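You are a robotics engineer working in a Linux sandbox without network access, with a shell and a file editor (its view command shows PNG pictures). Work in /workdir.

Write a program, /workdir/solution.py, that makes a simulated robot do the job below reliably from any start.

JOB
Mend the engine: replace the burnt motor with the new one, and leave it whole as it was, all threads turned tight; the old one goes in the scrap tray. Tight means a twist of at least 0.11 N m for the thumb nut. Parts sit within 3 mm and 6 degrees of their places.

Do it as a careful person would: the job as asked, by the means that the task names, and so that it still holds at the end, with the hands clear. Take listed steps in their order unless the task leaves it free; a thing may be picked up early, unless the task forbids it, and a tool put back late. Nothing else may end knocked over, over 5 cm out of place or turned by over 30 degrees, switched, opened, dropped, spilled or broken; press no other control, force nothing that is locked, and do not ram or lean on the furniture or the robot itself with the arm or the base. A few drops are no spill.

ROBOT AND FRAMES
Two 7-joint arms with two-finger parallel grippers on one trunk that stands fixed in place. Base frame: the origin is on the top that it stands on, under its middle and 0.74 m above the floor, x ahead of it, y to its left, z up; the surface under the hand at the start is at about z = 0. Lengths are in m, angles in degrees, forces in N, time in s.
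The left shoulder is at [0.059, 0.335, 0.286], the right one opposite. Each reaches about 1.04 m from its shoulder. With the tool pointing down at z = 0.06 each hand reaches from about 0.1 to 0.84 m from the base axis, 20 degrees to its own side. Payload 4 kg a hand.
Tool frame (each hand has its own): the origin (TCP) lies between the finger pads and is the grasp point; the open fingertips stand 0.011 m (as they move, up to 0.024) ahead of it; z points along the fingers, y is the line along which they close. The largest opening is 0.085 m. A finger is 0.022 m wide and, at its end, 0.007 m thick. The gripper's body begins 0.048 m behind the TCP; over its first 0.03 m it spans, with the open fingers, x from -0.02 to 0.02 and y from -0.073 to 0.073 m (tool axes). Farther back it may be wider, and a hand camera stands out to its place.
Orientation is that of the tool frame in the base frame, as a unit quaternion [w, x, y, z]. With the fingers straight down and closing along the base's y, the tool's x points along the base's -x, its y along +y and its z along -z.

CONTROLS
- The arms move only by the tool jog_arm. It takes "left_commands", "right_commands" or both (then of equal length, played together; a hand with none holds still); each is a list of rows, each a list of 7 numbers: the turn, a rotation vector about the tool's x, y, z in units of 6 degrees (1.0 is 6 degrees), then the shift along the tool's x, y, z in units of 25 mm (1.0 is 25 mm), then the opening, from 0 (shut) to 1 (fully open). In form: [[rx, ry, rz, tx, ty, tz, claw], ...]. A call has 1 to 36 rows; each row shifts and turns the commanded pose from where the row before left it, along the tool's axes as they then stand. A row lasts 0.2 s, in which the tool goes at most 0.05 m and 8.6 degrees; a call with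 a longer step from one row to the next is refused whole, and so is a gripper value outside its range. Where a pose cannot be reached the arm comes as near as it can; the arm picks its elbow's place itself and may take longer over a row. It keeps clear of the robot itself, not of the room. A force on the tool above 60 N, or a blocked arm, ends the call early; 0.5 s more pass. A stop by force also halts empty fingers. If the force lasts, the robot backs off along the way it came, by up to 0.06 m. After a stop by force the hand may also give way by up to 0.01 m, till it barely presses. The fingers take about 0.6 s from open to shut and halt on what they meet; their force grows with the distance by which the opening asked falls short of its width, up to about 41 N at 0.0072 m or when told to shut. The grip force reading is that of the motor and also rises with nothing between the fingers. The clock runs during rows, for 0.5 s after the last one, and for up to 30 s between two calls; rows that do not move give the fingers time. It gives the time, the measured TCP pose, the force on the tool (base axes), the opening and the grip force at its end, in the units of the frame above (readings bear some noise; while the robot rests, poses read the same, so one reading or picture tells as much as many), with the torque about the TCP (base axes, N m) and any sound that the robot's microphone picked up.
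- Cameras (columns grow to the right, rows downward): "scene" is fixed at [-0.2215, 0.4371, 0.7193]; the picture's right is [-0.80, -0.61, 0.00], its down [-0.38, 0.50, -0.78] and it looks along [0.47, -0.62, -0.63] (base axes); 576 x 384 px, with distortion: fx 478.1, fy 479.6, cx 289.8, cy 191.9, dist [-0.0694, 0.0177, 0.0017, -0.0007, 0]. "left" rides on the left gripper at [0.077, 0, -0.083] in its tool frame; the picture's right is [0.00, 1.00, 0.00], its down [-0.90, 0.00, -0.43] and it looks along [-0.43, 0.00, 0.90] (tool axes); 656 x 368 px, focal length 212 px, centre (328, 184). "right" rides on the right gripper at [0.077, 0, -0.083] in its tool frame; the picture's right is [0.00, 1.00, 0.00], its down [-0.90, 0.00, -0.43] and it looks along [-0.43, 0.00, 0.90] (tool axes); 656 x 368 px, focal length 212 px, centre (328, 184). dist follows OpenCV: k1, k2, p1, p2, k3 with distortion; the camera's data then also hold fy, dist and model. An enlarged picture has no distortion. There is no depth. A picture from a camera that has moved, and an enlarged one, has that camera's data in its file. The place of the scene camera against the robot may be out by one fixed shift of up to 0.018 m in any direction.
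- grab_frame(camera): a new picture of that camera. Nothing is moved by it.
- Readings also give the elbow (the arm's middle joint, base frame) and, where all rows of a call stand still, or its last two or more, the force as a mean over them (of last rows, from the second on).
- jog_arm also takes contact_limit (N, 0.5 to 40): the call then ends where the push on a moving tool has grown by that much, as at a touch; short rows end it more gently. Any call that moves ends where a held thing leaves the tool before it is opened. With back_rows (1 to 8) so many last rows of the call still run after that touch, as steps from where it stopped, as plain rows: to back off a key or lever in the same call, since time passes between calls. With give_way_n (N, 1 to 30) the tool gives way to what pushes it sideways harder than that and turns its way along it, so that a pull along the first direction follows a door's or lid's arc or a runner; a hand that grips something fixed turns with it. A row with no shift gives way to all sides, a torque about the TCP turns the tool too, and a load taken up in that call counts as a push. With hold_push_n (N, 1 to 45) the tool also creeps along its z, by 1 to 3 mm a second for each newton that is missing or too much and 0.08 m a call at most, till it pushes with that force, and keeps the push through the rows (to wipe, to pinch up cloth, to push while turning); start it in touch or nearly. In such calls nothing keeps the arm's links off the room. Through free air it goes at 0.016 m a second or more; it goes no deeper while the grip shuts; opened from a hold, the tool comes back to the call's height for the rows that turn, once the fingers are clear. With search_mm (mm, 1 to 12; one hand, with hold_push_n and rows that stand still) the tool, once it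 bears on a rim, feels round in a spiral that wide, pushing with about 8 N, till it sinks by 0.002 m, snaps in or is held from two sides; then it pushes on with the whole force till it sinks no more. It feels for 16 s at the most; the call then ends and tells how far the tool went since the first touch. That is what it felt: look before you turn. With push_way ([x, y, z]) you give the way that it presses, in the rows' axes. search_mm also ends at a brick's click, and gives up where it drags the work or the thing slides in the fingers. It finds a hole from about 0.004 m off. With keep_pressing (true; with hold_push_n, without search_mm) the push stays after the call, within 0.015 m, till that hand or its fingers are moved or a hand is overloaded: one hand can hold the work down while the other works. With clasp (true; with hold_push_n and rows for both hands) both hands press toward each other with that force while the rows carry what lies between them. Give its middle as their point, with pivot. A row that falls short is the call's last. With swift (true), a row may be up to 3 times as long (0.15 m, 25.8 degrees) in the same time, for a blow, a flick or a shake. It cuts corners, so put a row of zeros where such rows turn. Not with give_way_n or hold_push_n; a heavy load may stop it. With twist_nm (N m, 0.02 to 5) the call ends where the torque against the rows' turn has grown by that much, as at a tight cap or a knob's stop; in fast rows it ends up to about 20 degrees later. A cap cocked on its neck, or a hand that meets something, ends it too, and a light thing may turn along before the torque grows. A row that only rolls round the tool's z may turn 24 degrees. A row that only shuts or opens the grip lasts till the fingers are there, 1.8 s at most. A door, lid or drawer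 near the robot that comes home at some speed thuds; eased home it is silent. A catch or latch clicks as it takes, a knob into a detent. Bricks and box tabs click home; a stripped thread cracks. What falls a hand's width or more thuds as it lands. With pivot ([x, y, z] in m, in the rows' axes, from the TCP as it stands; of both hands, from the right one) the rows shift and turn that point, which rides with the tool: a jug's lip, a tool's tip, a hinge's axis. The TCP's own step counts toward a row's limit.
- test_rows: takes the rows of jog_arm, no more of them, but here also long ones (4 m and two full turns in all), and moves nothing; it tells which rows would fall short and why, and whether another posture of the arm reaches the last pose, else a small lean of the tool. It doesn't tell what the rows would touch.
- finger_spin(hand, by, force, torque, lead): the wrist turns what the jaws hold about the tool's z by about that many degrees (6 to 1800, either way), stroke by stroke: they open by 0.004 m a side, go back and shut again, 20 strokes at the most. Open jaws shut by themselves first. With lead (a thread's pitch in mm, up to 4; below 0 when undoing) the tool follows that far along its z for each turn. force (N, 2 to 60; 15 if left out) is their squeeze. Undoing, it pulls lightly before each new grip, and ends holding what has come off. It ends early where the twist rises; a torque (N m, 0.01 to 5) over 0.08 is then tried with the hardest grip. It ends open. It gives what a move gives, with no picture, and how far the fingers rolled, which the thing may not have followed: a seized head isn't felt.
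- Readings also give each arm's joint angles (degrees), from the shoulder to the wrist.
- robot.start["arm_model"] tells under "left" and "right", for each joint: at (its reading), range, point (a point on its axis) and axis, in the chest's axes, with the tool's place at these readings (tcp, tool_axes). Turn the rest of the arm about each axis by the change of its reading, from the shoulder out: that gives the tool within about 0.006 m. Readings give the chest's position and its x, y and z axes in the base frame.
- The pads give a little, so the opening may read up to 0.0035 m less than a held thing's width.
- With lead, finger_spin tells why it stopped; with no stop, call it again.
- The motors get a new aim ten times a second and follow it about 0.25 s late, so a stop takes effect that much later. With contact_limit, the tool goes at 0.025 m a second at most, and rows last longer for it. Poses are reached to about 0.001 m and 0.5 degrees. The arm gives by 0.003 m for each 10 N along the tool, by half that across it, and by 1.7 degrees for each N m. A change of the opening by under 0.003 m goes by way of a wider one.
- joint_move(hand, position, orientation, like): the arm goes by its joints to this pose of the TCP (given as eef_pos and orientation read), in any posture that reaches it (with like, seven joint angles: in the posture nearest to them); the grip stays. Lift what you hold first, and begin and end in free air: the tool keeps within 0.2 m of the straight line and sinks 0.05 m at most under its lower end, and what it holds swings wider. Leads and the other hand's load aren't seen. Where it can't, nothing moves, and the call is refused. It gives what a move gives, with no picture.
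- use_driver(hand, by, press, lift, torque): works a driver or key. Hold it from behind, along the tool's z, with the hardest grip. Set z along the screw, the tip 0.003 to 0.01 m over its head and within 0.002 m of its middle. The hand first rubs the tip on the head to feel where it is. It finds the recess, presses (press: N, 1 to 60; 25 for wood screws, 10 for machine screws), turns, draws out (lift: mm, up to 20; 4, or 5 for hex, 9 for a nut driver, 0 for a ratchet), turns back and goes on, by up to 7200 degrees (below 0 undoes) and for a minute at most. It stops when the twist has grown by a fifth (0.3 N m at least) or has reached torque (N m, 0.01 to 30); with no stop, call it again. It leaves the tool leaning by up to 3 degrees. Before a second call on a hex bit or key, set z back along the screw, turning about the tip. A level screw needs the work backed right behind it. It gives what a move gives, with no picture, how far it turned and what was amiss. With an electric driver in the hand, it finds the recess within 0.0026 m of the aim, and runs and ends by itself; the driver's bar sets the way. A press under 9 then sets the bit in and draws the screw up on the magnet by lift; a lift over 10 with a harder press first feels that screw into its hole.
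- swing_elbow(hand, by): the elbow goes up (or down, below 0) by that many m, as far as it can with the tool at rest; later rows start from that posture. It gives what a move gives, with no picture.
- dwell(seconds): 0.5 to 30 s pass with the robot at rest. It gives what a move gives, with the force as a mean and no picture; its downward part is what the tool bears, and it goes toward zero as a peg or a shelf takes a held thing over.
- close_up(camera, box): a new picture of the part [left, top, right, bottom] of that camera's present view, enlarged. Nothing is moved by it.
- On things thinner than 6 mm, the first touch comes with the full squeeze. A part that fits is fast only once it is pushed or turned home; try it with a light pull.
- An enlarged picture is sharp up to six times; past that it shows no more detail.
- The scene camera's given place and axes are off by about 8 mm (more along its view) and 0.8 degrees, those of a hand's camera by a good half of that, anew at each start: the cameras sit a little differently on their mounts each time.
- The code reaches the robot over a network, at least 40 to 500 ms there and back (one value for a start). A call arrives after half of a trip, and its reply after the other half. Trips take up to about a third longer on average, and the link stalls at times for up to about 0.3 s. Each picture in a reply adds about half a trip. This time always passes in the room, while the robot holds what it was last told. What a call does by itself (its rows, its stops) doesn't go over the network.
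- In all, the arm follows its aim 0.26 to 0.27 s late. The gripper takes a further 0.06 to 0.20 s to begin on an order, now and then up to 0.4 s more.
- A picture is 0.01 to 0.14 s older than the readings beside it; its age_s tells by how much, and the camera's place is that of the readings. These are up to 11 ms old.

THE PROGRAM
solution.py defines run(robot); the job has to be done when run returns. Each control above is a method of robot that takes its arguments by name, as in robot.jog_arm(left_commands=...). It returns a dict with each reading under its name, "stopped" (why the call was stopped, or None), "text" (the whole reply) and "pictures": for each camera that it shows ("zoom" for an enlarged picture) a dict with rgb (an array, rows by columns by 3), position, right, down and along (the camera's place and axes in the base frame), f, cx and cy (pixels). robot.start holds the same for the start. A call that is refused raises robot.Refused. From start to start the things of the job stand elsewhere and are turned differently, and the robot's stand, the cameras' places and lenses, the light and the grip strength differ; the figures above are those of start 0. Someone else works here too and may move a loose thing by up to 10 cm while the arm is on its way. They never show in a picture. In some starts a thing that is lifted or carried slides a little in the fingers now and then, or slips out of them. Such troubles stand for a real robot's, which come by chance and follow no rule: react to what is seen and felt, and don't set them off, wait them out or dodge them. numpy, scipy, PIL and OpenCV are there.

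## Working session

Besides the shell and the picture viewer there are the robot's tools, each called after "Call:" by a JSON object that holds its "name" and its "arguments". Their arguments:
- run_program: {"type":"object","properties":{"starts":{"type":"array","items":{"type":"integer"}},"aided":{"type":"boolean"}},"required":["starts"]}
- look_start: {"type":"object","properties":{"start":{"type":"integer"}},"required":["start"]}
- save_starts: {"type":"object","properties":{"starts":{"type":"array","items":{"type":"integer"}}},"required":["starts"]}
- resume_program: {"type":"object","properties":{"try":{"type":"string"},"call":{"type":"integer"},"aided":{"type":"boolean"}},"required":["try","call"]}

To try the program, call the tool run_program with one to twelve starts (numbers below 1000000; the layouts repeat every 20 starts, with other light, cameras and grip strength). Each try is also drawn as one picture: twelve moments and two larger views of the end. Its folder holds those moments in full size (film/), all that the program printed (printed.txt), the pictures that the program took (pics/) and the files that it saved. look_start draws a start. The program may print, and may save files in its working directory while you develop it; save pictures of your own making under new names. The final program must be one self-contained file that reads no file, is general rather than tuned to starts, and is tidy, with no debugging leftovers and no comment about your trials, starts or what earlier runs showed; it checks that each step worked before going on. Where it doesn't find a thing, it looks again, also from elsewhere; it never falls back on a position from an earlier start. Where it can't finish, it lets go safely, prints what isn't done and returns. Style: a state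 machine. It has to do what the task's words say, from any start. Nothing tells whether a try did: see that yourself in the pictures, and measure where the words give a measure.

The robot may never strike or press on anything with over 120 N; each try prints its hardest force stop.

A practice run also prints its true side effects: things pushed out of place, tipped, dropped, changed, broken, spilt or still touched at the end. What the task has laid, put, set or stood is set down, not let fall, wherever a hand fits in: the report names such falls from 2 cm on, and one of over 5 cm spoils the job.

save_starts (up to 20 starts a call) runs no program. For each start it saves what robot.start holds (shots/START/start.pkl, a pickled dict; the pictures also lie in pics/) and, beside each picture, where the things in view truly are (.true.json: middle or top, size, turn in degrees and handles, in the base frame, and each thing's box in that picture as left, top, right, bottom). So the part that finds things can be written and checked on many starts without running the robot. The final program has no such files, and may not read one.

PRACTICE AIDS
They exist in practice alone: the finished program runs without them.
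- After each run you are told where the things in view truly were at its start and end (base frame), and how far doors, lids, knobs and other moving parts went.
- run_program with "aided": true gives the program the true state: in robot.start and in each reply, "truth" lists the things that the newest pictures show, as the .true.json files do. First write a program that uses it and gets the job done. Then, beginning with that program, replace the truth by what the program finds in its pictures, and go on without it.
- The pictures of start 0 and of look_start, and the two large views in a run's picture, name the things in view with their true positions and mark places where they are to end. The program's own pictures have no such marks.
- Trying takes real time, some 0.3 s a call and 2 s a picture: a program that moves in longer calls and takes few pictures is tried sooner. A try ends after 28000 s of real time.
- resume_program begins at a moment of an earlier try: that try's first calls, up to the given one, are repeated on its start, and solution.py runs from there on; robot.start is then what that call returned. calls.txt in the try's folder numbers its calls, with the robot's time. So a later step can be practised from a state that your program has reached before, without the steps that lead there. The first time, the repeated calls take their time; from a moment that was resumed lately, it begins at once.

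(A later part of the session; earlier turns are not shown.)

```bash
cd /workdir && wc -l src/*.py && cat src/g_sight.py
```

```text
   95 src/a_geometry.py
  165 src/b_shapes.py
   90 src/c_parts.py
  279 src/d_vision.py
  168 src/e_hand.py
  375 src/f_bench.py
  255 src/g_sight.py
  451 src/h_job.py
 1878 total


# ----------------------------------------------------------------- looking

class Worker:
    """The left hand at the bench: it travels, looks and measures."""

    def __init__(self, robot):
        self.hand = Hand(robot, 'left')
        self.bench = Bench(self.hand)
        self.lens = Picture(robot.grab_frame(camera='left')['pictures']['left'])
        self.camera = inverse(self.hand.pose) @ self.lens.given
        self.mount = np.eye(4)
        self.searches = []     # places that were searched in vain, and from where
        self.shunned = []      # tool poses on the way to which the hand was stopped

    def back_off(self):
        """Rises till the hand and its load stand clear of everything, with the elbow up."""
        heights = np.arange(0, 0.15, 0.005)
        rooms = []
        for height in heights:
            rooms.append(min(self.bench.room(raised(self.hand.pose, height), self.bench.others()), CLEAR))
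            if rooms[-1] == CLEAR:
                break
        if np.argmax(rooms):
            goal = raised(self.hand.pose, heights[np.argmax(rooms)])
            stopped = self.hand.go(goal, step=0.005, contact_limit=7)
            if stopped:
                raise Trouble(f'the hand did not rise ({stopped})')
        self.hand.raise_elbow()

    def withdraw(self):
        self.hand.go(self.bench.hover(self.hand.pose), step=0.005, contact_limit=7)

    def route(self, goal, *further):
        """A clear way to a pose that the arm can follow, and go on from; or None."""
        routes = islice(self.bench.routes(goal), 8)
        return next((poses for poses in routes if self.hand.can_reach(*poses, *further)), None)

    def travel(self, goal, width=None):
        self.back_off()
        if width is not None:
            self.hand.width = min(width, WIDEST)
        route = self.route(goal)
        if route is None and self.hand.contorted():
            self.straighten_arm()
            route = self.route(goal)
        if route is None:
            raise Trouble('there is no clear way for the hand')
        self.hand.reach(*route)

    def straighten_arm(self):
        if self.hand.contorted():
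            self.back_off()
            route = self.route(self.hand.untwisting_pose())
            if route:
                self.hand.reach(*route)
                with suppress(Trouble):
                    self.hand.untwist()

    def first_in_reach(self, choices, tool_for):
        """The first of the choices whose tool pose the hand can come to; or None."""
        self.back_off()
        tried = []
        for choice in choices:
            tool = tool_for(choice)
            if count_near(tool, self.shunned, 0.004) < 2 and not count_near(tool, tried, 0.02):
                if self.route(self.bench.hover(tool), tool):
                    return choice
                tried.append(tool)
                if len(tried) > 15:
                    break
        return None

    def look(self, points, margin=0.015):
        """A picture of the part of the view that holds the points."""
        self.lens.pose = self.hand.pose @ self.camera @ self.mount
        size, pixels = self.lens.size, self.lens.project(points)
        margin *= self.lens.pixels_per_metre(points.mean(0))
        low, high = np.clip([pixels.min(0) - margin, pixels.max(0) + margin], 0, size)
        span = size * np.clip(((high - low) / size).max(), 0.2, 1)
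        corner = np.clip((low + high - span) / 2, 0, size - span)
        reply = self.hand.call('close_up', camera='left', box=[round(v) for v in (*corner, *corner + span)])
        return Picture(reply['pictures']['zoom'], self.mount, [(gripper(self.hand.opening), self.hand.pose)])

    def look_at(self, thing, margin=0.015):
        return self.look(carry(thing.pose, thing.shape.points), margin)

    def viewpoint(self, point, heights, eyes=()):
        """The nearest tool pose from which a point is seen, and not as from any of the eyes."""
        bench, hand = self.bench, self.hand
        self.back_off()
        others, choices = bench.others(), []
        top = np.r_[point[:2], max(point[2], bench.floor(point[None])[0] + 0.005)]
        for yaw, height, ahead, aside in product(range(0, 360, 45), heights, (0, -0.04, 0.04), (0.05, -0.05)):
            tool = shift(*point, yaw=heading(bench.board.pose) + yaw) @ pointing((ahead, aside, height), 0)
            swing = abs(stance(tool, hand.bearing(tool))[3] - hand.yaw)
            cost = apart(tool, hand.pose)[0] + 0.001 * swing + 3 * height + 2 * abs(ahead) + 0.05 * (yaw % 180 > 0)
            choices.append((cost, tool))
        for _, tool in sorted(choices, key=lambda choice: choice[0]):
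            eye = carry(tool, self.camera[:3, 3])
            if hand.handy(tool) and \
                    all(unit(eye - point) @ unit(other - point) < 0.91 for other in eyes) and \
                    not any(shape.hides(pose, top[None], eye)[0] for shape, pose in others) and \
                    bench.hand_room(tool, WIDEST, others + bench.zones()) >= CLEAR and self.route(tool):
                return tool
        return None

    def two_views(self, points, margin=0.015):
        middle, pictures = (points.min(0) + points.max(0)) / 2, []
        for _ in range(2):
            tool = self.viewpoint(middle, (0.11, 0.15, 0.2, 0.26), [picture.eye for picture in pictures])
            if tool is None:
                raise NoView('there is no place to look from')
            self.travel(tool, WIDEST)
            pictures.append(self.look(points, margin))
        return pictures

    def fits(self, thing, guesses, pictures, freedom, **options):
        """The best matches of a thing to the pictures, as (mark, pose) pairs."""
        for picture in pictures:
            picture.blockers = picture.own_blockers + self.bench.others(thing)
        return best_of(thing.shape, guesses, pictures, freedom, **options) or [(0.0, None)]

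    def confirm(self, thing, pictures, freedom=FLAT, radius=0.018):
        """Measures a thing close to where it is taken to be; tells whether it is there."""
        guesses = [thing.pose[None], around(thing.pose, radius, 0 if thing.shape is NUT else 4)]
        mark, pose = self.fits(thing, guesses, pictures, freedom, keep=2)[0]
        if mark >= SURE:
            self.place(thing, pose)
        return mark >= SURE

    def place(self, thing, pose):
        if thing is self.bench.chassis:
            self.bench.move_engine(pose)
        else:
            thing.pose = pose

    def locate(self, thing, places, pictures, freedom, blur, leeway):
        """Matches of a thing that lies at one of the places or sits on the studs, the best first.

        leeway is how deep a match may cut into other things.
        """
        bench = self.bench
        places = np.c_[places[:, :2], bench.floor(places, thing)]
        yaws = np.arange(0, 360, np.clip(np.degrees(0.0045 / thing.shape.radius), 3, 12))
        guesses = [lattice(places, yaws, rest.pose) for rest in thing.likely_rests()]
        found = [(mark, pose) for mark, pose in self.fits(thing, guesses, pictures, freedom, blur=blur, keep=4)
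                 if mark and gap_between(thing.shape, pose, bench.others(thing)) > -leeway]
        for part in (bench.burnt, *bench.stack):
            seat = part.middle(bench.home(part))
            if part.shape is thing.shape and np.linalg.norm((places - seat)[:, :2], axis=1).min() < 0.04:
                found += self.fits(thing, self.perches(part), pictures, FREE, blur=blur, keep=2)
        return sorted(found, key=lambda pair: -pair[0])

    def perches(self, part):
        """Poses of a part over its seat: hanging on the studs, or come down askew on them."""
        home = self.bench.home(part)
        lifts = np.arange(0, STUD_TIP + 0.003 - home[2, 3], 0.003)
        guesses = [np.array([raised(home, lift) for lift in lifts])]
        if part in self.bench.layers:
            offsets = list(product(np.arange(-6, 7) * 0.005, np.arange(-2, 3) * 0.005, lifts[::2]))
            places, yaws = carry(home, part.shape.centre + offsets), heading(home) + np.arange(-12, 13, 3)
            guesses += [lattice(places, yaws, twist([0, 0, 0, 0, pitch, 0]) @ shift(*-part.shape.centre))
                        for pitch in range(-24, 25, 6)]
        return guesses

    def sightings(self, thing, picture, centre, radius):
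        """Poses at which a picture seems to show a thing, the most likely first."""
        places = disc(centre, radius, 0.004)
        places[:, 2] = self.bench.floor(places, thing) + 0.012
        picture.blockers = picture.own_blockers + self.bench.others(thing)
        places = places[picture.clear(places)]
        likeness = np.max([picture.likeness(colour) for colour in thing.colours], 0)
        tinted = places[picture.sample(likeness, picture.project(places)) > 0.4]
        if not len(tinted):
            return []
        places = places[cKDTree(tinted[:, :2]).query(places[:, :2])[0] < 0.022]
        return [pose for mark, pose in self.locate(thing, places, [picture], FLAT, 0.003, 0.0125) if mark >= LIKELY]

    def inspect(self, thing, pose):
        """Takes a close look at a sighting from two sides; gives a mark and a pose."""
        pictures = self.two_views(carry(pose, thing.shape.points), 0.025)
        found = self.locate(thing, disc(thing.middle(pose), 0.015, 0.003), pictures, FREE, 0.002, 0.008)
        if not found or found[0][0] < SURE:
            return 0.0, None
        mark, pose = found[0]
        if getattr(thing, 'reversible', False):
            pose = min(pose, pose @ shift(yaw=180), key=lambda way: apart(way, thing.last)[1])
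        return mark, self.levelled(thing, pose, pictures)

    def levelled(self, thing, pose, pictures):
        """The pose laid flat on what is under it, if the pictures agree with that."""
        least = match(thing.shape, pose, pictures) - 0.1
        for level in np.unique(self.bench.floor(carry(pose, thing.shape.points), thing).round(4)):
            flat = thing.settled(pose, level)
            if abs(thing.middle(flat)[2] - thing.middle(pose)[2]) < 0.0025 and apart(pose, flat)[1] < 9:
                flat = refine(thing.shape, flat, pictures, FLAT, 0.001)
                if match(thing.shape, flat, pictures) > least:
                    return flat
        return pose

    def search(self, thing):
        """Searches round the place where a thing was last, and then all over the bench."""
        last = thing.middle(thing.last)
        lookouts = carry(self.bench.board.pose,
                         [(-0.15, 0, 0), (0, 0.1, 0), (0.1, 0, 0), (-0.35, 0.15, 0), (-0.43, 0.35, 0)])
        checked, best = [], (0.0, None)
        self.bench.glimpses = [(thing.shape, thing.last)]
        for centre in [last * (1, 1, 0), *sorted(lookouts, key=lambda place: np.linalg.norm(place - last))]:
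            eyes = [eye for place, eye in self.searches if np.linalg.norm(place - centre) < 0.05]
            tool = self.viewpoint(centre, (0.24, 0.3, 0.36), eyes)
            if tool is None:
                continue
            self.travel(tool, WIDEST)
            picture = self.look(disc(centre, 0.15, 0.03))
            self.searches.append((centre, picture.eye))
            sightings = self.sightings(thing, picture, centre, 0.2)[:5]
            self.bench.glimpses += [(thing.shape, pose) for pose in sightings]
            for pose in sightings:
                if best[0] < CERTAIN and all(np.linalg.norm(thing.middle(pose) - place) > 0.015 for place in checked):
                    checked.append(thing.middle(pose))
                    with suppress(NoView):
                        best = max(best, self.inspect(thing, pose), key=lambda pair: pair[0])
            if best[0] > (SURE + CERTAIN) / 2:
                break
        if best[0] < SURE:
            raise Trouble(f'the {thing.name} is not to be seen')
        thing.pose, self.bench.glimpses = best[1], []
        self.searches.clear()

    def seatings(self, part, pads, play):
        """Matches of the held part as it was taken, and slid by up to play or turned between the pads."""
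        pictures = [self.look_at(part, play)]
        slides = np.array([shift(x, 0, z) for x in np.arange(-play, play + 0.001, 0.002)
                           for z in np.arange(-0.004, 0.015, 0.002)])
        guesses = [pads @ slides @ twist([0, 0, 0, 0, pitch, 0]) @ inverse(pads) @ part.pose
                   for pitch in (0, -5, 5, -10, 10, -17, 17, -25, 25, -35, 35)]
        same = self.fits(part, [part.pose[None]], pictures, (0.7, 0.1, 0.1, 0.1, 0.2, 0.1), blur=0.001, pivot=pads)
        moved = self.fits(part, [part.pose[None], *guesses], pictures, (3, 0.4, 3, 0.5, 5, 0.7), keep=1, pivot=pads)
        return same + [(mark - 0.03 - min(np.dot(slid(pads, part.pose, pose), (5, 0.008)), 0.15), pose)
                       for mark, pose in moved if mark >= SURE]

    def check_hold(self):
        """Measures how the held part sits in the fingers; tells whether it has stayed put."""
        part, hold, hand = self.bench.held, self.bench.hold, self.hand
        part.pose, pads = hand.pose @ inverse(hold.tool), hand.pose @ shift(z=0.014)
        found = self.seatings(part, pads, 0.012)
        if part in (self.bench.motor, *self.bench.layers) and all(mark < CERTAIN for mark, _ in found):
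            found += self.seatings(part, pads, part.shape.radius + 0.01)
        mark, pose = max(found, key=lambda pair: pair[0])
        distance, angle = slid(pads, part.pose, pose)
        ready = hold.ready and mark >= LIKELY and distance < 0.015 and angle < 10
        part.pose, self.bench.hold = pose, Hold(inverse(pose) @ hand.pose, hold.width, ready)
        return distance < 0.002 and angle < 2 and ready == hold.ready
```

```bash
cd /workdir && cat src/h_job.py
```

```text
# ----------------------------------------------------------- state machine

TIGHT = 0.18           # N m, with a margin over what the job asks for
STROKE = 340           # how far the wrist turns a nut before it takes a new grip
MOST_VISITS = 14       # to one state, for one part


class State(Enum):
    SURVEY = auto()
    PLAN = auto()
    FIND = auto()
    MEASURE = auto()
    UNSCREW = auto()
    PICK = auto()
    MAKE_ROOM = auto()
    LAY_ASIDE = auto()
    SCRAP = auto()
    FIT = auto()
    SCREW_DOWN = auto()
    TIGHTEN = auto()
    CHECK = auto()
    RECOVER = auto()
    GIVE_UP = auto()
    DONE = auto()


class Job(Worker):
    """Each state has a method of its name, which gives the next state."""

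    def __init__(self, robot):
        super().__init__(robot)
        self.idle_hand = Hand(robot, 'right')
        self.part = None
        self.surveyed = False
        self.engine_measured = True
        self.put_off = set()   # parts that lie astray, but cannot be got at yet
        self.visits = Counter()

    def run(self):
        state = State.SURVEY
        while state is not State.DONE:
            state = self.step(state)

    def step(self, state):
        self.visits[state, self.part] += 1
        if self.visits[state, self.part] > MOST_VISITS and state not in (State.PLAN, State.GIVE_UP):
            state = State.GIVE_UP
        try:
            return getattr(self, state.name.lower())()
        except Trouble as trouble:
            print(f'{state.name}{", " + self.part.name if self.part else ""}: {trouble}')
            return State.RECOVER

    def survey(self):
        """Clears the right hand away, finds the things and learns how the camera sits."""
        bench, hand = self.bench, self.hand
        for arm, goal in ((self.idle_hand, pointing((0.38, -0.5, 0.38), 90)), (hand, self.overview_pose())):
            arm.reach(raised(arm.pose, max(0.38 - arm.pose[2, 3], 0)), goal)
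        self.mount = np.eye(4)
        overview = self.look(disc((0.3, 0, 0), 0.3, 0.1))
        engine = self.sight_engine(overview)
        views = []
        for place, yaw in (((0, 0.05, 0.18), -90), ((-0.05, 0.05, 0.28), 0), ((0, -0.04, 0.18), 90),
                           ((-0.05, -0.02, 0.17), 0), ((-0.02, 0, 0.27), -90)):
            hand.reach(engine @ pointing(place, yaw))
            picture = self.look(carry(engine, NUT_TOPS), 0.035)
            views.append((picture, sight_nuts(picture, engine)))
        self.mount, bench.chassis.pose = calibrate([view for view in views if view[1] is not None], engine)
        for part in (bench.burnt, *bench.stack[1:]):
            part.pose = bench.home(part)
        overview.pose = overview.given @ self.mount
        self.sight_leaflet(overview, bench.chassis.pose)
        bench.board.pose = bench.chassis.pose
        if not self.confirm(bench.board, [overview], radius=0.06):
            raise Trouble('the service board is not to be seen')
        bench.wall.pose = bench.board.pose
        bench.motor.last = bench.board.pose @ shift(-0.18)
        bench.tray.pose = bench.board.pose @ shift(0.149, 0, 0.009)
        if not self.confirm(bench.tray, [overview]):
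            bench.tray.lose()
        self.travel(bench.board.pose @ pointing((-0.46, 0.27, 0.26), 0))
        bench.spare_room = self.look(disc(carry(bench.board.pose, (-0.45, 0.3, 0)), 0.21, 0.03))
        self.surveyed = True
        return State.PLAN

    def overview_pose(self):
        """A high pose to look over the bench from; another one at each visit."""
        x, y = ((0.25, 0.03), (0.23, -0.08), (0.27, 0.12))[(self.visits[State.SURVEY, None] - 1) % 3]
        return pointing((x, y, 0.36), 180)

    @staticmethod
    def sight_engine(picture):
        places = disc((0.2, 0, 0.106), 0.25, 0.005)
        blue = picture.sample(picture.likeness('blue'), picture.project(places)) > 0.5
        guesses = lattice(places[blue] * (1, 1, 0), range(0, 360, 4))
        found = best_of(ENGINE, [guesses], [picture], (5, 5, 5, 1, 1, 4), 0.003, 4)
        if not found or found[0][0] < SURE:
            raise Trouble('the engine is not to be seen')
        return shift(*found[0][1][:2, 3], 0, heading(found[0][1]))

    def sight_leaflet(self, picture, engine):
        guesses = lattice(disc((0.45, 0, 0), 0.17, 0.008), range(-126, -53, 2))
        corners = (inverse(engine) @ guesses @ np.array([[-0.21, -0.096, 0, 1], [0.21, -0.096, 0, 1]]).T)[:, 1]
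        found = best_of(LEAFLET, [guesses[corners.mean(1) > 0.1]], [picture], (10, 10, 1, 0.3, 0.3, 3), 0.006, 12)
        if not found or found[0][0] < LIKELY:
            raise Trouble('the leaflet is not to be seen')
        self.bench.leaflet.pose = found[0][1]
        self.confirm(self.bench.leaflet, [picture])

    def unfinished(self):
        """The parts that have yet to go to their final places, in their order."""
        return [part for part in (self.bench.burnt, *self.bench.stack) if not self.bench.in_place(part)]

    def plan(self):
        bench = self.bench
        if not self.surveyed:
            return State.SURVEY
        lost = [thing for thing in bench.things if thing.pose is None]
        if lost:
            self.part = bench.held or lost[-1]
            return State.LAY_ASIDE if bench.held else State.FIND
        due = next(iter(self.unfinished()), None)
        covers = [part for part in bench.stack if due and bench.on_engine(part) and part.level > due.level
                  and (due is not bench.burnt or bench.on_engine(due))]
        stray = next((part for part in bench.stack if bench.astray(part) and part not in self.put_off), None)
        self.part = bench.held or stray or max(covers[::-1], key=lambda part: part.level, default=due)
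        if bench.held:
            if bench.held is bench.burnt:
                return State.SCRAP
            return State.FIT if bench.held is due and bench.hold.ready and not covers else State.LAY_ASIDE
        if self.part is None:
            return State.CHECK
        if self.part in bench.nuts and self.part.turns > 0:
            return State.UNSCREW if covers else State.SCREW_DOWN
        if self.part is due and due is not bench.burnt and not self.engine_measured:
            return State.MEASURE
        return State.PICK

    def find(self):
        self.search(self.part)
        return State.PLAN

    def measure(self):
        """Measures the chassis, and the part that has just been put on it."""
        bench, part = self.bench, self.part
        span = carry(bench.chassis.pose, list(product((-0.062, 0.062), (-0.025, 0.025), (0.043, 0.122))))
        pictures = self.two_views(span, 0.005)
        if not self.confirm(bench.chassis, pictures, (2, 2, 0.2, 0.1, 0.1, 2), 0.009):
            raise Trouble('the chassis is not where it was')
        self.engine_measured = True
        if bench.on_engine(part) and not self.confirm(part, pictures, (3, 3, 3, 2, 1.2, 4), 0.009):
            part.lose()
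        return State.PLAN

    def come_over(self, part, tool, opening):
        """Brings the hand in front of a part and looks whether it is still there."""
        self.travel(self.bench.hover(tool), opening)
        if not self.confirm(part, [self.look_at(part)]):
            part.lose()
            raise Trouble('it is not where it was')

    def pick(self):
        self.straighten_arm()
        return self.take(SPREAD, 0.0012) or self.take(NARROW, 0.0005) or State.MAKE_ROOM

    def take(self, spread, margin):
        """Picks the part up with the fingers spread so far; gives None if there is no room for that."""
        bench, hand, part = self.bench, self.hand, self.part
        before = part.pose
        hold = self.first_in_reach(bench.free_holds(part, before, spread=spread, margin=margin),
                                   lambda hold: before @ hold.tool)
        if hold is None:
            return None
        self.come_over(part, before @ hold.tool, hold.width + spread)
        if apart(before, part.pose)[0] > 0.005:
            return State.PLAN
        tool = part.pose @ hold.tool
        if hand.go(tool, step=0.005, contact_limit=6):
            self.shunned.append(tool)
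            part.lose()
            raise Trouble('the fingers met something on the way in')
        hand.settle(tool, 0.001)
        hand.grip(0)
        if abs(hand.opening + 0.001 - hold.width) > 0.0035:
            hand.grip(hold.width + spread)
            self.shunned.append(tool)
            part.lose()
            raise Trouble('the fingers did not close on it')
        x, _, z = (inverse(tool) @ hand.pose)[:3, 3]
        self.engine_measured &= not bench.on_engine(part)
        self.put_off.discard(part)
        bench.held, bench.hold, part.fallen = part, hold._replace(tool=hold.tool @ shift(x, 0, z)), False
        self.back_off()
        self.check_grip()
        if part in bench.layers:
            self.check_hold()
        return State.PLAN

    def make_room(self):
        """Takes away what lies beside a part, leaves the part till it is due, or drags it into the open."""
        bench, hand, part = self.bench, self.hand, self.part
        neighbour = bench.neighbour_in_the_way(part)
        if neighbour:
            self.part = neighbour
            return State.PICK
        if bench.astray(part) and part not in self.put_off:
            self.put_off.add(part)
            return State.PLAN
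        drag = None
        if self.visits[State.MAKE_ROOM, part] % 3 and not bench.on_engine(part):
            drag = self.first_in_reach(bench.drags(part), lambda drag: drag[0])
        if drag is None:
            if self.take(NARROW, -0.004):
                return State.PLAN
            part.fallen = False
            part.lose()
            raise Trouble('there is no way to take hold of it')
        tool, step = drag
        self.come_over(part, tool, 0)
        if hand.go(raised(tool, -0.008), step=0.003, contact_limit=4):
            hand.go(shift(*step) @ hand.pose, step=0.002, hold_push_n=6)
            part.pose = shift(*step) @ part.pose
        self.withdraw()
        part.lose()
        return State.PLAN

    def check_grip(self):
        if self.hand.opening < 0.5 * self.bench.hold.width:
            raise Trouble('it has slipped out of the fingers')

    def bring(self, pose):
        """Carries the held part to a pose; tells whether it still sits as it did."""
        self.travel(pose @ self.bench.hold.tool)
        self.check_grip()
        return self.check_hold()

    def let_go(self):
        bench, hand = self.bench, self.hand
        bench.held.pose = hand.pose @ inverse(bench.hold.tool)
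        hand.grip(hand.opening + SPREAD)
        bench.held = None

    def set_down(self, places):
        """Sets the held part down at the first of the places that the arm can reach."""
        bench, hand, part = self.bench, self.hand, self.part
        pose = self.first_in_reach(places, lambda pose: pose @ bench.hold.tool)
        if pose is None:
            self.straighten_arm()
            raise Trouble('there is no place to set it down')
        if not self.bring(raised(pose, 0.035)):
            return State.PLAN
        tool = pose @ bench.hold.tool
        touched = hand.go(raised(tool, 0.006), step=0.005, contact_limit=5) or \
            hand.go(raised(tool, -0.012), step=0.002, contact_limit=4)
        self.check_grip()
        if not touched or hand.pose[2, 3] > tool[2, 3] + 0.008:
            self.shunned.append(tool)
            raise Trouble('it did not come down on what was to bear it')
        self.let_go()
        part.pose = bench.laid(part, part.pose)
        self.withdraw()
        if not self.confirm(part, [self.look_at(part)]):
            part.lose()
        return State.PLAN

    def lay_aside(self):
        return self.set_down(self.bench.free_places())

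    def scrap(self):
        bench = self.bench
        places = bench.tray_places()
        if not places:
            return State.LAY_ASIDE
        self.travel(raised(places[0], 0.08) @ bench.hold.tool)
        self.check_grip()
        if not self.confirm(bench.tray, [self.look_at(bench.tray)]):
            bench.tray.lose()
            raise Trouble('the scrap tray is not where it was')
        return self.set_down(bench.tray_places())

    def fit(self):
        """Lowers the held part over the studs, or into the motor's seat."""
        bench, hand, part = self.bench, self.hand, self.part
        seat, play = bench.home(part), 0.001
        if part in bench.nuts:
            wound_up = hand.bearing(seat @ bench.hold.tool) + STROKE / 2
            seat = raised(seat, Nut.TURNS * PITCH) @ shift(yaw=wound_up - heading(seat @ bench.hold.tool))
            play = 0.0017
        above = raised(seat, STUD_TIP + 0.014 - seat[2, 3])
        if not self.bring(above):
            return State.PLAN
        self.engine_measured = False
        tool = seat @ bench.hold.tool
        start = raised(tool, 0.008) if part is bench.motor else raised(above, -0.009) @ bench.hold.tool
        if not hand.go(start, step=0.005, contact_limit=5):
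            hand.settle(start)
        if not self.lower(tool[2, 3], play):
            bench.hold = bench.hold._replace(ready=self.visits[State.FIT, part] % 2 == 1)
            raise Trouble('it does not go down to its seat')
        if part in bench.nuts:
            bench.held, part.pose, part.turns = None, seat, 0.0
            part.turns += hand.roll(STROKE, 15, PITCH, twist_nm=0.08, hold_push_n=3) / 360 + 0.01
            return State.SCREW_DOWN
        self.let_go()
        return State.MEASURE

    def lower(self, height, play):
        """Lowers the load to a height, feeling for the way where it catches."""
        hand = self.hand
        for _ in range(4):
            hand.go(raised(hand.pose, height - 0.004 - hand.pose[2, 3]), step=0.003, contact_limit=5)
            caught = hand.pose[2, 3]
            if caught > height + play:
                hand.feel_in()
            self.check_grip()
            if hand.pose[2, 3] < height + (2 * play if caught - hand.pose[2, 3] < 0.0005 else play):
                return True
        return False

    def over_nut(self, nut, wind):
        """The tool pose for turning a nut on its stud, with the wrist wound by an angle."""
        lift = max(Nut.TURNS - nut.turns, 0) * PITCH
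        place = (*nut.pose[:2, 3], nut.home[2, 3] + lift + 0.002 + fingertip(0.022))
        return pointing(place, self.hand.bearing(pointing(place, 0)) + wind)

    def take_nut(self, nut, wind):
        """Takes a new grip on a nut that is on its stud."""
        hand = self.hand
        if apart(hand.pose, self.over_nut(nut, wind))[0] > 0.008:
            self.come_over(nut, self.over_nut(nut, wind), 0.022 + SPREAD)
            if hand.go(self.over_nut(nut, wind), step=0.005, contact_limit=6):
                raise Trouble('the fingers met something on the way in')
        else:
            hand.grip(0.031)
            hand.roll(hand.yaw - hand.bearing(hand.pose) - wind, 22)
        hand.settle(self.over_nut(nut, wind), 0.001)
        hand.grip(0.015)
        if not 0.0185 < hand.opening < 0.025:
            hand.grip(0.038)
            nut.lose()
            nut.turns = 0.0
            raise Trouble('the fingers did not close on it')

    def unscrew(self):
        bench, hand, nut = self.bench, self.hand, self.part
        self.engine_measured = nut.tight = False
        for _ in range(12):
            self.take_nut(nut, -STROKE / 2)
            turns = nut.turns - hand.roll(-STROKE, 20, PITCH) / 360
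            nut.turns = max(turns, 0.01)
            if turns < -0.2:
                hand.grip(0)
                gripped = hand.pose
                if not hand.go(raised(gripped, 0.008), step=0.0012, contact_limit=3.5):
                    foot = nut.home[2, 3] + Nut.TURNS * PITCH
                    nut.pose, nut.turns = shift(*gripped[:2, 3], foot, heading(gripped)), 0.0
                    bench.held, bench.hold = nut, Hold(inverse(nut.pose) @ gripped, 0.022, True)
                    self.back_off()
                    self.check_grip()
                    return State.PLAN
        raise Trouble('it does not come off')

    def screw_down(self):
        hand, nut = self.hand, self.part
        stops = 0
        while nut.turns < Nut.TURNS + 3:
            self.take_nut(nut, STROKE / 2)
            press = {'hold_push_n': 3} if nut.turns < 1.5 else {}
            angle = hand.roll(STROKE, 15, PITCH, twist_nm=0.08, **press)
            nut.turns += angle / 360
            if angle < STROKE - 10:
                stops += 1
                if nut.turns > Nut.TURNS - 0.4:
                    return State.TIGHTEN
                if stops > 3:
                    print(f'The {nut.name} binds before it is down.')
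                    return State.UNSCREW
        print(f'The {nut.name} does not come down.')
        nut.turns = 0.01
        return State.UNSCREW

    def tighten(self):
        nut = self.part
        nut.turns = Nut.TURNS
        self.take_nut(nut, 60)
        if not any(self.hand.tighten(TIGHT) for _ in range(3)):
            raise Trouble('it does not get tight')
        self.hand.grip(0.038)
        nut.pose, nut.tight = self.bench.home(nut), True
        return State.MEASURE

    def check(self):
        """Looks over the finished engine and the tray, and takes the hand away."""
        bench = self.bench
        for things in ((bench.body, *bench.nuts), (bench.tray, bench.burnt)):
            pictures = self.two_views(np.vstack([carry(thing.pose, thing.shape.points) for thing in things]), 0.005)
            for thing in things:
                if not self.confirm(thing, pictures):
                    thing.lose()
                    raise Trouble(f'the {thing.name} is not where it was')
        if self.unfinished():
            return State.PLAN
        self.travel(raised(self.hand.pose, max(0.3 - self.hand.pose[2, 3], 0)))
        print('The engine is mended, both nuts are tight and the burnt motor is in the scrap tray.')
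        return State.DONE

    def recover(self):
        """Finds out whether the part is still held, and gets the hand clear."""
        bench, hand = self.bench, self.hand
        hand.grip(hand.width)
        if bench.held and hand.opening < 0.5 * bench.hold.width:
            bench.held.pose = hand.pose @ inverse(bench.hold.tool)
            bench.held.lose()
            bench.held.fallen, bench.held, self.engine_measured = True, None, False
        elif not bench.held and hand.width < hand.opening - 0.002:
            hand.grip(hand.opening + SPREAD)
        if not bench.held and self.surveyed:
            self.withdraw()
        self.back_off()
        return State.PLAN

    def give_up(self):
        """Sets down what is held, takes the hand away and tells what is left to do."""
        bench, hand = self.bench, self.hand
        for action in (self.lay_aside, self.lay_aside, self.put_straight_down):
            try:
                if bench.held:
                    action()
            except Trouble as trouble:
                print(trouble)
        try:
            hand.grip(hand.opening + SPREAD)
            hand.go(raised(hand.pose, max(0.25 - hand.pose[2, 3], 0)), step=0.005, contact_limit=7)
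        except Trouble as trouble:
            print(trouble)
        if not self.surveyed:
            print('Not done: nothing has been changed.')
            return State.DONE
        for part in self.unfinished():
            print(f'Not done: the {part.name} is not known to be {"scrapped" if part is bench.burnt else "fitted"}.')
        return State.DONE

    def put_straight_down(self):
        self.hand.go(raised(self.hand.pose, -self.hand.pose[2, 3]), step=0.004, contact_limit=5)
        self.let_go()


def run(robot):
    Job(robot).run()
```

```bash
cd /workdir && cat src/f_bench.py
```

```text
# ------------------------------------------------------------------- bench

CLEAR = 0.012          # gap kept from everything while travelling
CRUISE = 0.045         # height at which a load is carried where nothing is in the way
SPREAD = 0.016         # how much wider than a part the fingers open
NARROW = 0.007         # the same where there is little room
FLAT = (4, 4, 0.3, 0.3, 0.3, 4)
FREE = (4, 4, 4, 8, 8, 8)
UPRIGHT, ON_SIDE, OVERTURNED = [(0, 0, 0)], [(90, 0, 0), (-90, 0, 0)], [(180, 0, 0)]
ON_END, TIPPING = [(0, -90, 0), (0, 90, 0)], [(0, -76, 0), (0, 76, 0)]

# The line along which the fingers close, the width there, its middle, and how far
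# the fingertips go past that middle; in the part's frame and in mm.
Grip = namedtuple('Grip', 'axis width middle overlap')
# The tool's pose in the part's frame, the width between the fingers, and whether
# the part can be fitted from this hold.
Hold = namedtuple('Hold', 'tool width ready')
Rest = namedtuple('Rest', 'pose steps')


class Thing:
    """Something on the bench.  Its pose is None while that is not known.

    rests are the ways in which it can lie, grouped by the number of times that it then
    has to be turned over to stand upright.
    """

    def __init__(self, name, shape, colours='', rests=(UPRIGHT,), pose=None):
        self.name, self.shape, self.colours = name, shape, colours.split()
        self.rests = [Rest(self.grounded(twist([0, 0, 0, *rotation])), steps)
                      for steps, group in enumerate(rests) for rotation in group]
        self.pose, self.last = pose, None

    def grounded(self, pose):
        """The pose moved so that the thing lies on the level zero, over the origin."""
        x, y, _ = carry(pose, self.shape.centre)
        return shift(-x, -y, -self.shape.lowest(pose)) @ pose

    def middle(self, pose=None):
        return carry(self.pose if pose is None else pose, self.shape.centre)

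    def rest_near(self, pose):
        return max(self.rests, key=lambda rest: rest.pose[2, :3] @ pose[2, :3])

    def likely_rests(self):
        """The ways in which it may be found; on its end only if it was so before."""
        return [rest for rest in self.rests if abs(rest.pose[2, 0]) < 0.5 or rest is self.rest_near(self.last)]

    def settled(self, pose, level):
        """The pose on a level that is nearest to a pose and in which the thing lies still."""
        rest = self.rest_near(pose).pose
        return shift(*self.middle(pose)[:2], level, heading(pose @ inverse(rest))) @ rest

    def lose(self):
        if self.pose is not None:
            self.pose, self.last = None, self.pose


class Part(Thing):
    """A part of the engine.

    level is its place in the stack and home its pose in the engine's frame; spot is where
    it is laid aside if there is room, in the service board's frame.
    """

    def __init__(self, name, shape, colours, level, home, spot, grips, rests, reversible=False):
        super().__init__(name, shape, colours, rests)
        self.level, self.home, self.spot, self.grips = level, home, (*spot, 0), grips
        self.reversible = reversible
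        self.fallen = False

    def can_fit_from(self, grip):
        return grip is self.grips[0]

    def setting(self, tool):
        """How the part is set down most nearly upright from a hold.

        Gives a cost, the rest that it comes to, and its pose as the fingers open.
        """
        ways = []
        for rest in self.rests:
            hand = rest.pose @ tool
            pitch = np.degrees(np.arctan2(hand[2, 0], -hand[2, 2]))
            excess = pitch - np.clip(pitch, -35 if hand[2, 3] < 0.055 else -52, 52)
            cost = 90 * rest.steps + abs(excess) + 9 * max(abs(excess) - 15, 0) + 900 * max(abs(hand[2, 1]) - 0.2, 0)
            ways.append((cost, rest, -excess * hand[:3, 1]))
        cost, rest, tipping = min(ways, key=lambda way: way[0])
        return cost, rest, self.grounded(frame(axes=turn(tipping)) @ rest.pose)

    def holds(self, pose):
        """The ways to hold the part as it lies, with their costs, the most useful first."""
        ways = []
        for grip in self.grips:
            axis, middle = np.array(grip.axis, float), np.array(grip.middle) / 1000
            top = UP if abs(axis[2]) < 0.5 else np.array([1.0, 0, 0])
            backs = Rotation.from_rotvec(np.radians(np.arange(0, 360, 5))[:, None] * axis).apply(top)
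            for back, side in product(backs[backs @ pose[2, :3] > 0.62], (-1, 1)):
                axes = np.c_[np.cross(back, side * axis), side * axis, -back]
                ready = self.can_fit_from(grip) and back[2] > 0.999
                cost = 0 if ready else 100 + self.setting(frame(middle, axes))[0]
                cost += 20 * (1 - back @ pose[2, :3]) + 300 * abs(middle - self.shape.centre)[0] + (side > 0)
                ways.append((cost, grip, frame(middle, axes), ready))
        for cost, grip, tool, ready in sorted(ways, key=lambda way: way[0]):
            width, slant = grip.width / 1000, (pose @ tool)[2, 0]
            offsets = [0, 5, -5] + [7 * np.sign(slant), 9 * np.sign(slant)] * bool(abs(slant) > 0.4)
            for along, overlap in product(offsets, [*np.arange(grip.overlap, 2.5, -2)[:4], 2]):
                yield cost, Hold(tool @ shift(along / 1000, 0, overlap / 1000 - fingertip(width)), width, ready)


class Nut(Part):
    TURNS = 6.1

    def __init__(self, name, x, spot):
        grips = [Grip(turn((0, 0, yaw))[1], 22, (0, 0, 11), 9) for yaw in range(0, 180, 30)]
        on_rim = [turn((0, 0, yaw))[0] * 90 for yaw in range(0, 360, 30)]
        super().__init__(name, NUT, 'brass', 5, shift(x / 1000, 0, 0.106), spot,
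                         grips + [Grip(UP, 16, (0, 0, 8), 7)], (UPRIGHT, on_rim, OVERTURNED))
        self.turns, self.tight = self.TURNS, False

    def likely_rests(self):
        return [*self.rests[:2], self.rests[-1]]

    def can_fit_from(self, grip):
        return grip is not self.grips[-1]


def bar_grips(width, z, overlap):
    return [Grip((0, 1, 0), width, (x, 0, z), overlap) for x in (0, 22, -22, 42, -42)]


class Bench:
    """What stands where, and where there is room for the hand."""

    def __init__(self, hand):
        self.hand = hand
        across, along = (0, 1, 0), (1, 0, 0)
        motor_grips = [Grip(across, 24, (0, 0, 15), 7), Grip(along, 64, (-1, 0, 15), 6),
                       Grip(UP, 26, (0, 0, 13), 7)]
        self.burnt = Part('burnt motor', BURNT_MOTOR, 'dark', 0, shift(z=0.043), (-0.48, 0.15), motor_grips,
                          [UPRIGHT + ON_SIDE + OVERTURNED])
        self.motor = Part('new motor', NEW_MOTOR, 'blue brass', 0, shift(z=0.043), (-0.48, 0.15), motor_grips,
                          (UPRIGHT, ON_SIDE, OVERTURNED))
        self.nuts = [Nut('front nut', STUD, (-0.36, 0.29)), Nut('rear nut', -STUD, (-0.36, 0.24))]
        self.body = Part('body', BODY, 'blue', 4, shift(z=0.043), (-0.455, 0.435),
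                         [Grip(across, 42, (-31, 0, 50), 12.4), Grip(across, 42, (-31, 0, 13), 12.4),
                          Grip(UP, 63, (-31, 17, 31.5), 12), Grip(UP, 63, (-31, -17, 31.5), 12)],
                         (UPRIGHT, ON_END[:1], ON_SIDE + OVERTURNED))
        self.layers = [
            Part('clamp', CLAMP, 'orange', 1, shift(z=0.059), (-0.46, 0.23),
                 [*bar_grips(24, 12.5, 5.5), Grip(UP, 5, (0, 0, 12.5), 4),
                  Grip(across, 24, (47, 0, 4), 4), Grip(across, 24, (-47, 0, 4), 4)],
                 (UPRIGHT, ON_END, ON_SIDE + OVERTURNED), reversible=True),
            Part('ballast block', BALLAST, 'grey', 2, shift(z=0.074), (-0.46, 0.283),
                 [*bar_grips(34, 6, 4), Grip(UP, 12, (0, 0, 6), 4)],
                 (UPRIGHT, ON_END, ON_SIDE[:1]), reversible=True),
            Part('circuit board', CIRCUIT, 'green', 3, shift(z=0.086), (-0.46, 0.34),
                 bar_grips(30, 8, 6), (UPRIGHT, TIPPING, OVERTURNED), reversible=True),
            self.body]
        self.stack = [self.motor, *self.layers, *self.nuts[::-1]]
        self.chassis = Thing('chassis', CHASSIS, 'dark')
        self.tray = Thing('scrap tray', TRAY, 'red')
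        self.board = Thing('service board', SERVICE_BOARD)
        self.leaflet = Thing('leaflet', LEAFLET)
        self.wall = Thing('wall', WALL)
        self.robot = Thing('robot', ROBOT_FOOT, pose=np.eye(4))
        self.things = [self.robot, self.wall, self.leaflet, self.board, self.tray, self.chassis,
                       self.burnt, *self.stack]
        self.held, self.hold = None, None
        self.spare_room = None
        self.glimpses = []     # shapes and poses at which a lost thing may be

    def others(self, *left_out):
        return [(thing.shape, thing.pose) for thing in self.things
                if thing.pose is not None and thing is not self.held and thing not in left_out]

    def floor(self, places, *left_out):
        """The height of what a thing would lie on at each place."""
        bearers = self.others(self.leaflet, self.wall, self.robot, *left_out)
        return np.max([np.zeros(len(places)), *(shape.top(pose, places) for shape, pose in bearers)], 0)

    def home(self, part):
        return self.chassis.pose @ part.home

    def at_home(self, part):
        if part.pose is None or part is self.held:
            return False
        step = inverse(self.home(part)) @ part.pose
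        angle = tilt(step) / 2 if part in self.nuts else np.linalg.norm(turn_of(step[:3, :3]))
        return np.hypot(*step[:2, 3]) < 0.0024 and abs(step[2, 3]) < 0.0017 and angle < 4

    def on_engine(self, part):
        if part.pose is None or part is self.held:
            return False
        x, y, z = carry(inverse(self.chassis.pose), part.middle())
        return -0.14 < x < 0.08 and abs(y) < 0.035 and z > 0.04

    def in_tray(self, part):
        if part.pose is None or self.tray.pose is None or part is self.held:
            return False
        x, y, z = carry(inverse(self.tray.pose), part.middle())
        return abs(x) < 0.033 and abs(y) < 0.042 and z < 0.022

    def in_place(self, part):
        """Whether a part has been put where it is to end."""
        if part in self.nuts:
            return part.tight
        return not part.fallen and (self.in_tray(part) if part is self.burnt else self.at_home(part))

    def astray(self, part):
        """Whether a part lies overturned, or has fallen to where it may hide or hinder another."""
        if part.pose is None or part is self.held:
            return False
        return part.rest_near(part.pose).steps > 0 or part.fallen and not (
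            self.bare(part, part.pose) and gap_between(part.shape, part.pose, self.others(part)) > 0.015)

    def laid(self, part, pose):
        return part.settled(pose, self.floor(part.middle(pose)[None], part)[0])

    def move_engine(self, pose):
        for part in (self.burnt, *self.stack):
            if self.on_engine(part):
                part.pose = pose @ inverse(self.chassis.pose) @ part.pose
        self.chassis.pose = pose

    @staticmethod
    def gap(shapes, others):
        return min(min(gap_between(shape, pose, others), shape.lowest(pose)) for shape, pose in shapes)

    def hand_room(self, tool, opening, others):
        return self.gap([(gripper(opening), tool), (WRIST, tool)], others)

    def zones(self):
        """Spaces that the hand keeps out of where it can: the body may have come down askew on the studs."""
        zones = [(LEAFLET_ZONE, self.leaflet.pose), *self.glimpses]
        return zones + [(ENGINE_ZONE, self.chassis.pose)] * (self.body.pose is None)

    def room(self, tool, others):
        """The gap round the hand, with its load, at a pose."""
        least = self.hand_room(tool, max(self.hand.opening, self.hand.width), others)
        if self.held:
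            least = min(least, self.gap([(self.held.shape, tool @ inverse(self.hold.tool))], others))
        return least

    def ways(self, goal):
        """Ways to a tool pose, as lists of poses; the shortest first, and with a load the lowest."""
        start, direct = self.hand.pose, self.hand.course([goal])
        *_, yaw, lean_x, lean_y = stance(direct[len(direct) // 2], self.hand.yaw)

        def gate(place):
            bearing = self.hand.bearing(pointing(place, yaw, (lean_x, lean_y)))
            return pointing(place, np.clip(yaw, bearing - 165, bearing + 165), (lean_x, lean_y))

        def ends(level):
            return [[raised(end, level - end[2, 3])] if level > end[2, 3] + 0.005 else [] for end in (start, goal)]

        def cost(poses):
            places = np.array([pose[:3, 3] for pose in (start, *poses)])
            heights = (places[1:, 2] + places[:-1, 2]) / 2
            return np.linalg.norm(np.diff(places, axis=0), axis=1) @ (1 + 8 * heights * bool(self.held))

        ways, highest = [[goal]], max(start[2, 3], goal[2, 3])
        levels = [highest] + [z for z in (0.14, 0.2, 0.27, 0.38) if z > highest]
        if self.held:
            cruise = CRUISE + max(end[2, 3] - self.held.shape.lowest(end @ inverse(self.hold.tool))
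                                  for end in (start, goal))
            first, last = ends(cruise)
            ways += [[*first, raised(pose, cruise - pose[2, 3]), *last, goal] for pose in direct[1:-1:2]]
            levels.append(cruise)
        for level in levels:
            first, last = ends(level)
            ways.append([*first, *last, goal])
            for middle in map(gate, product((0.2, 0.28, 0.36), (0.1, 0.25, 0.38, 0.5), [level])):
                ways += [[middle, goal]] + [[*first, middle, *last, goal]] * bool(first or last)
        return sorted(ways, key=cost)

    def routes(self, goal):
        """Those ways to a tool pose that are clear."""
        groups = [self.others(), *([zone] for zone in self.zones())]
        margins = [min(CLEAR, self.room(self.hand.pose, group), self.room(goal, group)) - 0.002 for group in groups]
        for poses in self.ways(goal):
            course = self.hand.course(poses, 0.02)
            if all(self.hand.in_range(pose) for pose in course[2:]) and \
                    all(self.room(pose, group) >= margin for pose in course[3::6] + course
                        for group, margin in zip(groups, margins)):
                yield poses

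    @staticmethod
    def hover(tool):
        """The pose from which the hand looks at a part and goes in."""
        return tool @ shift(z=-np.clip(0.135 - tool[2, 3], 0.045, 0.085))

    def usable(self, tool, opening, others, margin):
        """Whether the hand can come to a pose and go away from it."""
        hover, zone = self.hover(tool), [(LEAFLET_ZONE, self.leaflet.pose)]
        stages = [tool + (hover - tool) * share for share in (0, 0.25, 0.5, 0.75, 1)]
        return self.hand.handy(tool) and self.hand.in_range(hover) and all(
            self.hand_room(stage, opening, others) >= margin and gap_between(WRIST, stage, zone) >= margin
            for stage in stages)

    def free_holds(self, part, pose, dearest=np.inf, spread=SPREAD, margin=0.0012, without=None):
        """The holds for which there is room, the most useful first."""
        others = self.others(part, without)
        for cost, hold in part.holds(pose):
            if cost > dearest:
                return
            tool = pose @ hold.tool
            if self.usable(tool, hold.width + spread, others + [(part.shape, pose)], margin) and \
                    self.hand_room(tool, hold.width, others) >= margin - 0.002 and \
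                    self.hand_room(part.setting(hold.tool)[2] @ hold.tool, hold.width, []) >= -0.001:
                yield hold

    def neighbour_in_the_way(self, part):
        """A loose part that keeps the fingers from a part; or None."""
        loose = [other for other in (self.burnt, *self.stack)
                 if other is not part and other.pose is not None and not self.at_home(other)
                 and np.linalg.norm(other.middle() - part.middle()) < 0.22]
        return next((other for other in loose if any(self.free_holds(part, part.pose, without=other))
                     and any(self.free_holds(other, other.pose, spread=NARROW))), None)

    def drags(self, part):
        """Where the shut fingers can press on a part, and the shift that brings it into the open."""
        others, middle = self.others(part), part.middle()
        top = (*middle[:2], part.shape.top(part.pose, middle[None])[0] + fingertip(0))
        lifted = raised(part.pose, 0.002)
        wedged = min(gap_between(part.shape, lifted, others), 0) - 0.0005
        for distance, way in product((0.03, 0.05, 0.07), range(0, 360, 45)):
            step = turn((0, 0, heading(self.board.pose) + way))[:, 0] * distance
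            stages = [shift(*step * share) for share in (0.1, 0.3, 0.6, 1)]
            end = self.laid(part, stages[-1] @ part.pose)
            if all(gap_between(part.shape, stage @ lifted, others) >= wedged for stage in stages) and \
                    gap_between(part.shape, raised(end, 0.002), others) >= 0 and any(self.free_holds(part, end)):
                for yaw in range(0, 360, 45):
                    tool = pointing(top, heading(self.board.pose) + yaw)
                    if all(self.usable(stage @ tool, 0, others, 0.002) for stage in (np.eye(4), *stages)):
                        yield tool, step

    def bare(self, part, pose):
        """Whether the table looked bare where the part would lie."""
        picture = self.spare_room
        points = carry(pose, part.shape.points[::3]) * (1, 1, 0)
        pixels = picture.project(points + 0.015 * unit(points - points.mean(0)))
        slopes = picture.sample(picture.slopes(1.4), pixels)
        return (picture.shows(pixels) & (picture.sample(picture.likeness('grey'), pixels) > 0.5)
                & (slopes[:, 0] + slopes[:, 2] < 0.1)).all()

    def can_let_go(self, pose, others):
        tool, opening = pose @ self.hold.tool, self.hold.width + SPREAD
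        return self.usable(tool, opening, others, min(0.0012, self.hand_room(tool, opening, []) - 0.0005))

    def free_places(self):
        """Poses on the table at which the held part can be let go; first those where it is well taken up."""
        part, others = self.held, self.others()
        _, rest, lying = part.setting(self.hold.tool)
        spot, awkward = carry(self.board.pose, part.spot) * (1, 1, 0), []
        places = sorted(disc(spot, 0.2, 0.015), key=lambda place: np.linalg.norm(place - spot))
        for place, yaw in product(places, (0, 180, 90, -90)):
            site = shift(*place, yaw=heading(self.board.pose) + yaw)
            pose = site @ rest.pose
            if self.bare(part, pose) and gap_between(part.shape, pose, others) >= 0.02 and \
                    self.can_let_go(site @ lying, others):
                if any(self.free_holds(part, pose, 99 + max(90 * rest.steps - 40, 0))):
                    yield site @ lying
                else:
                    awkward.append(site @ lying)
            if len(awkward) > 80:
                break
        yield from awkward

    def tray_places(self):
        """Poses in the scrap tray at which the held part can be let go."""
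        lying, others = self.held.setting(self.hold.tool)[2], self.others()
        poses = [self.tray.pose @ shift(0, 0, 0.004, yaw) @ lying for yaw in (0, 180, 90, -90)]
        return [pose for pose in poses if self.can_let_go(pose, others)]
```

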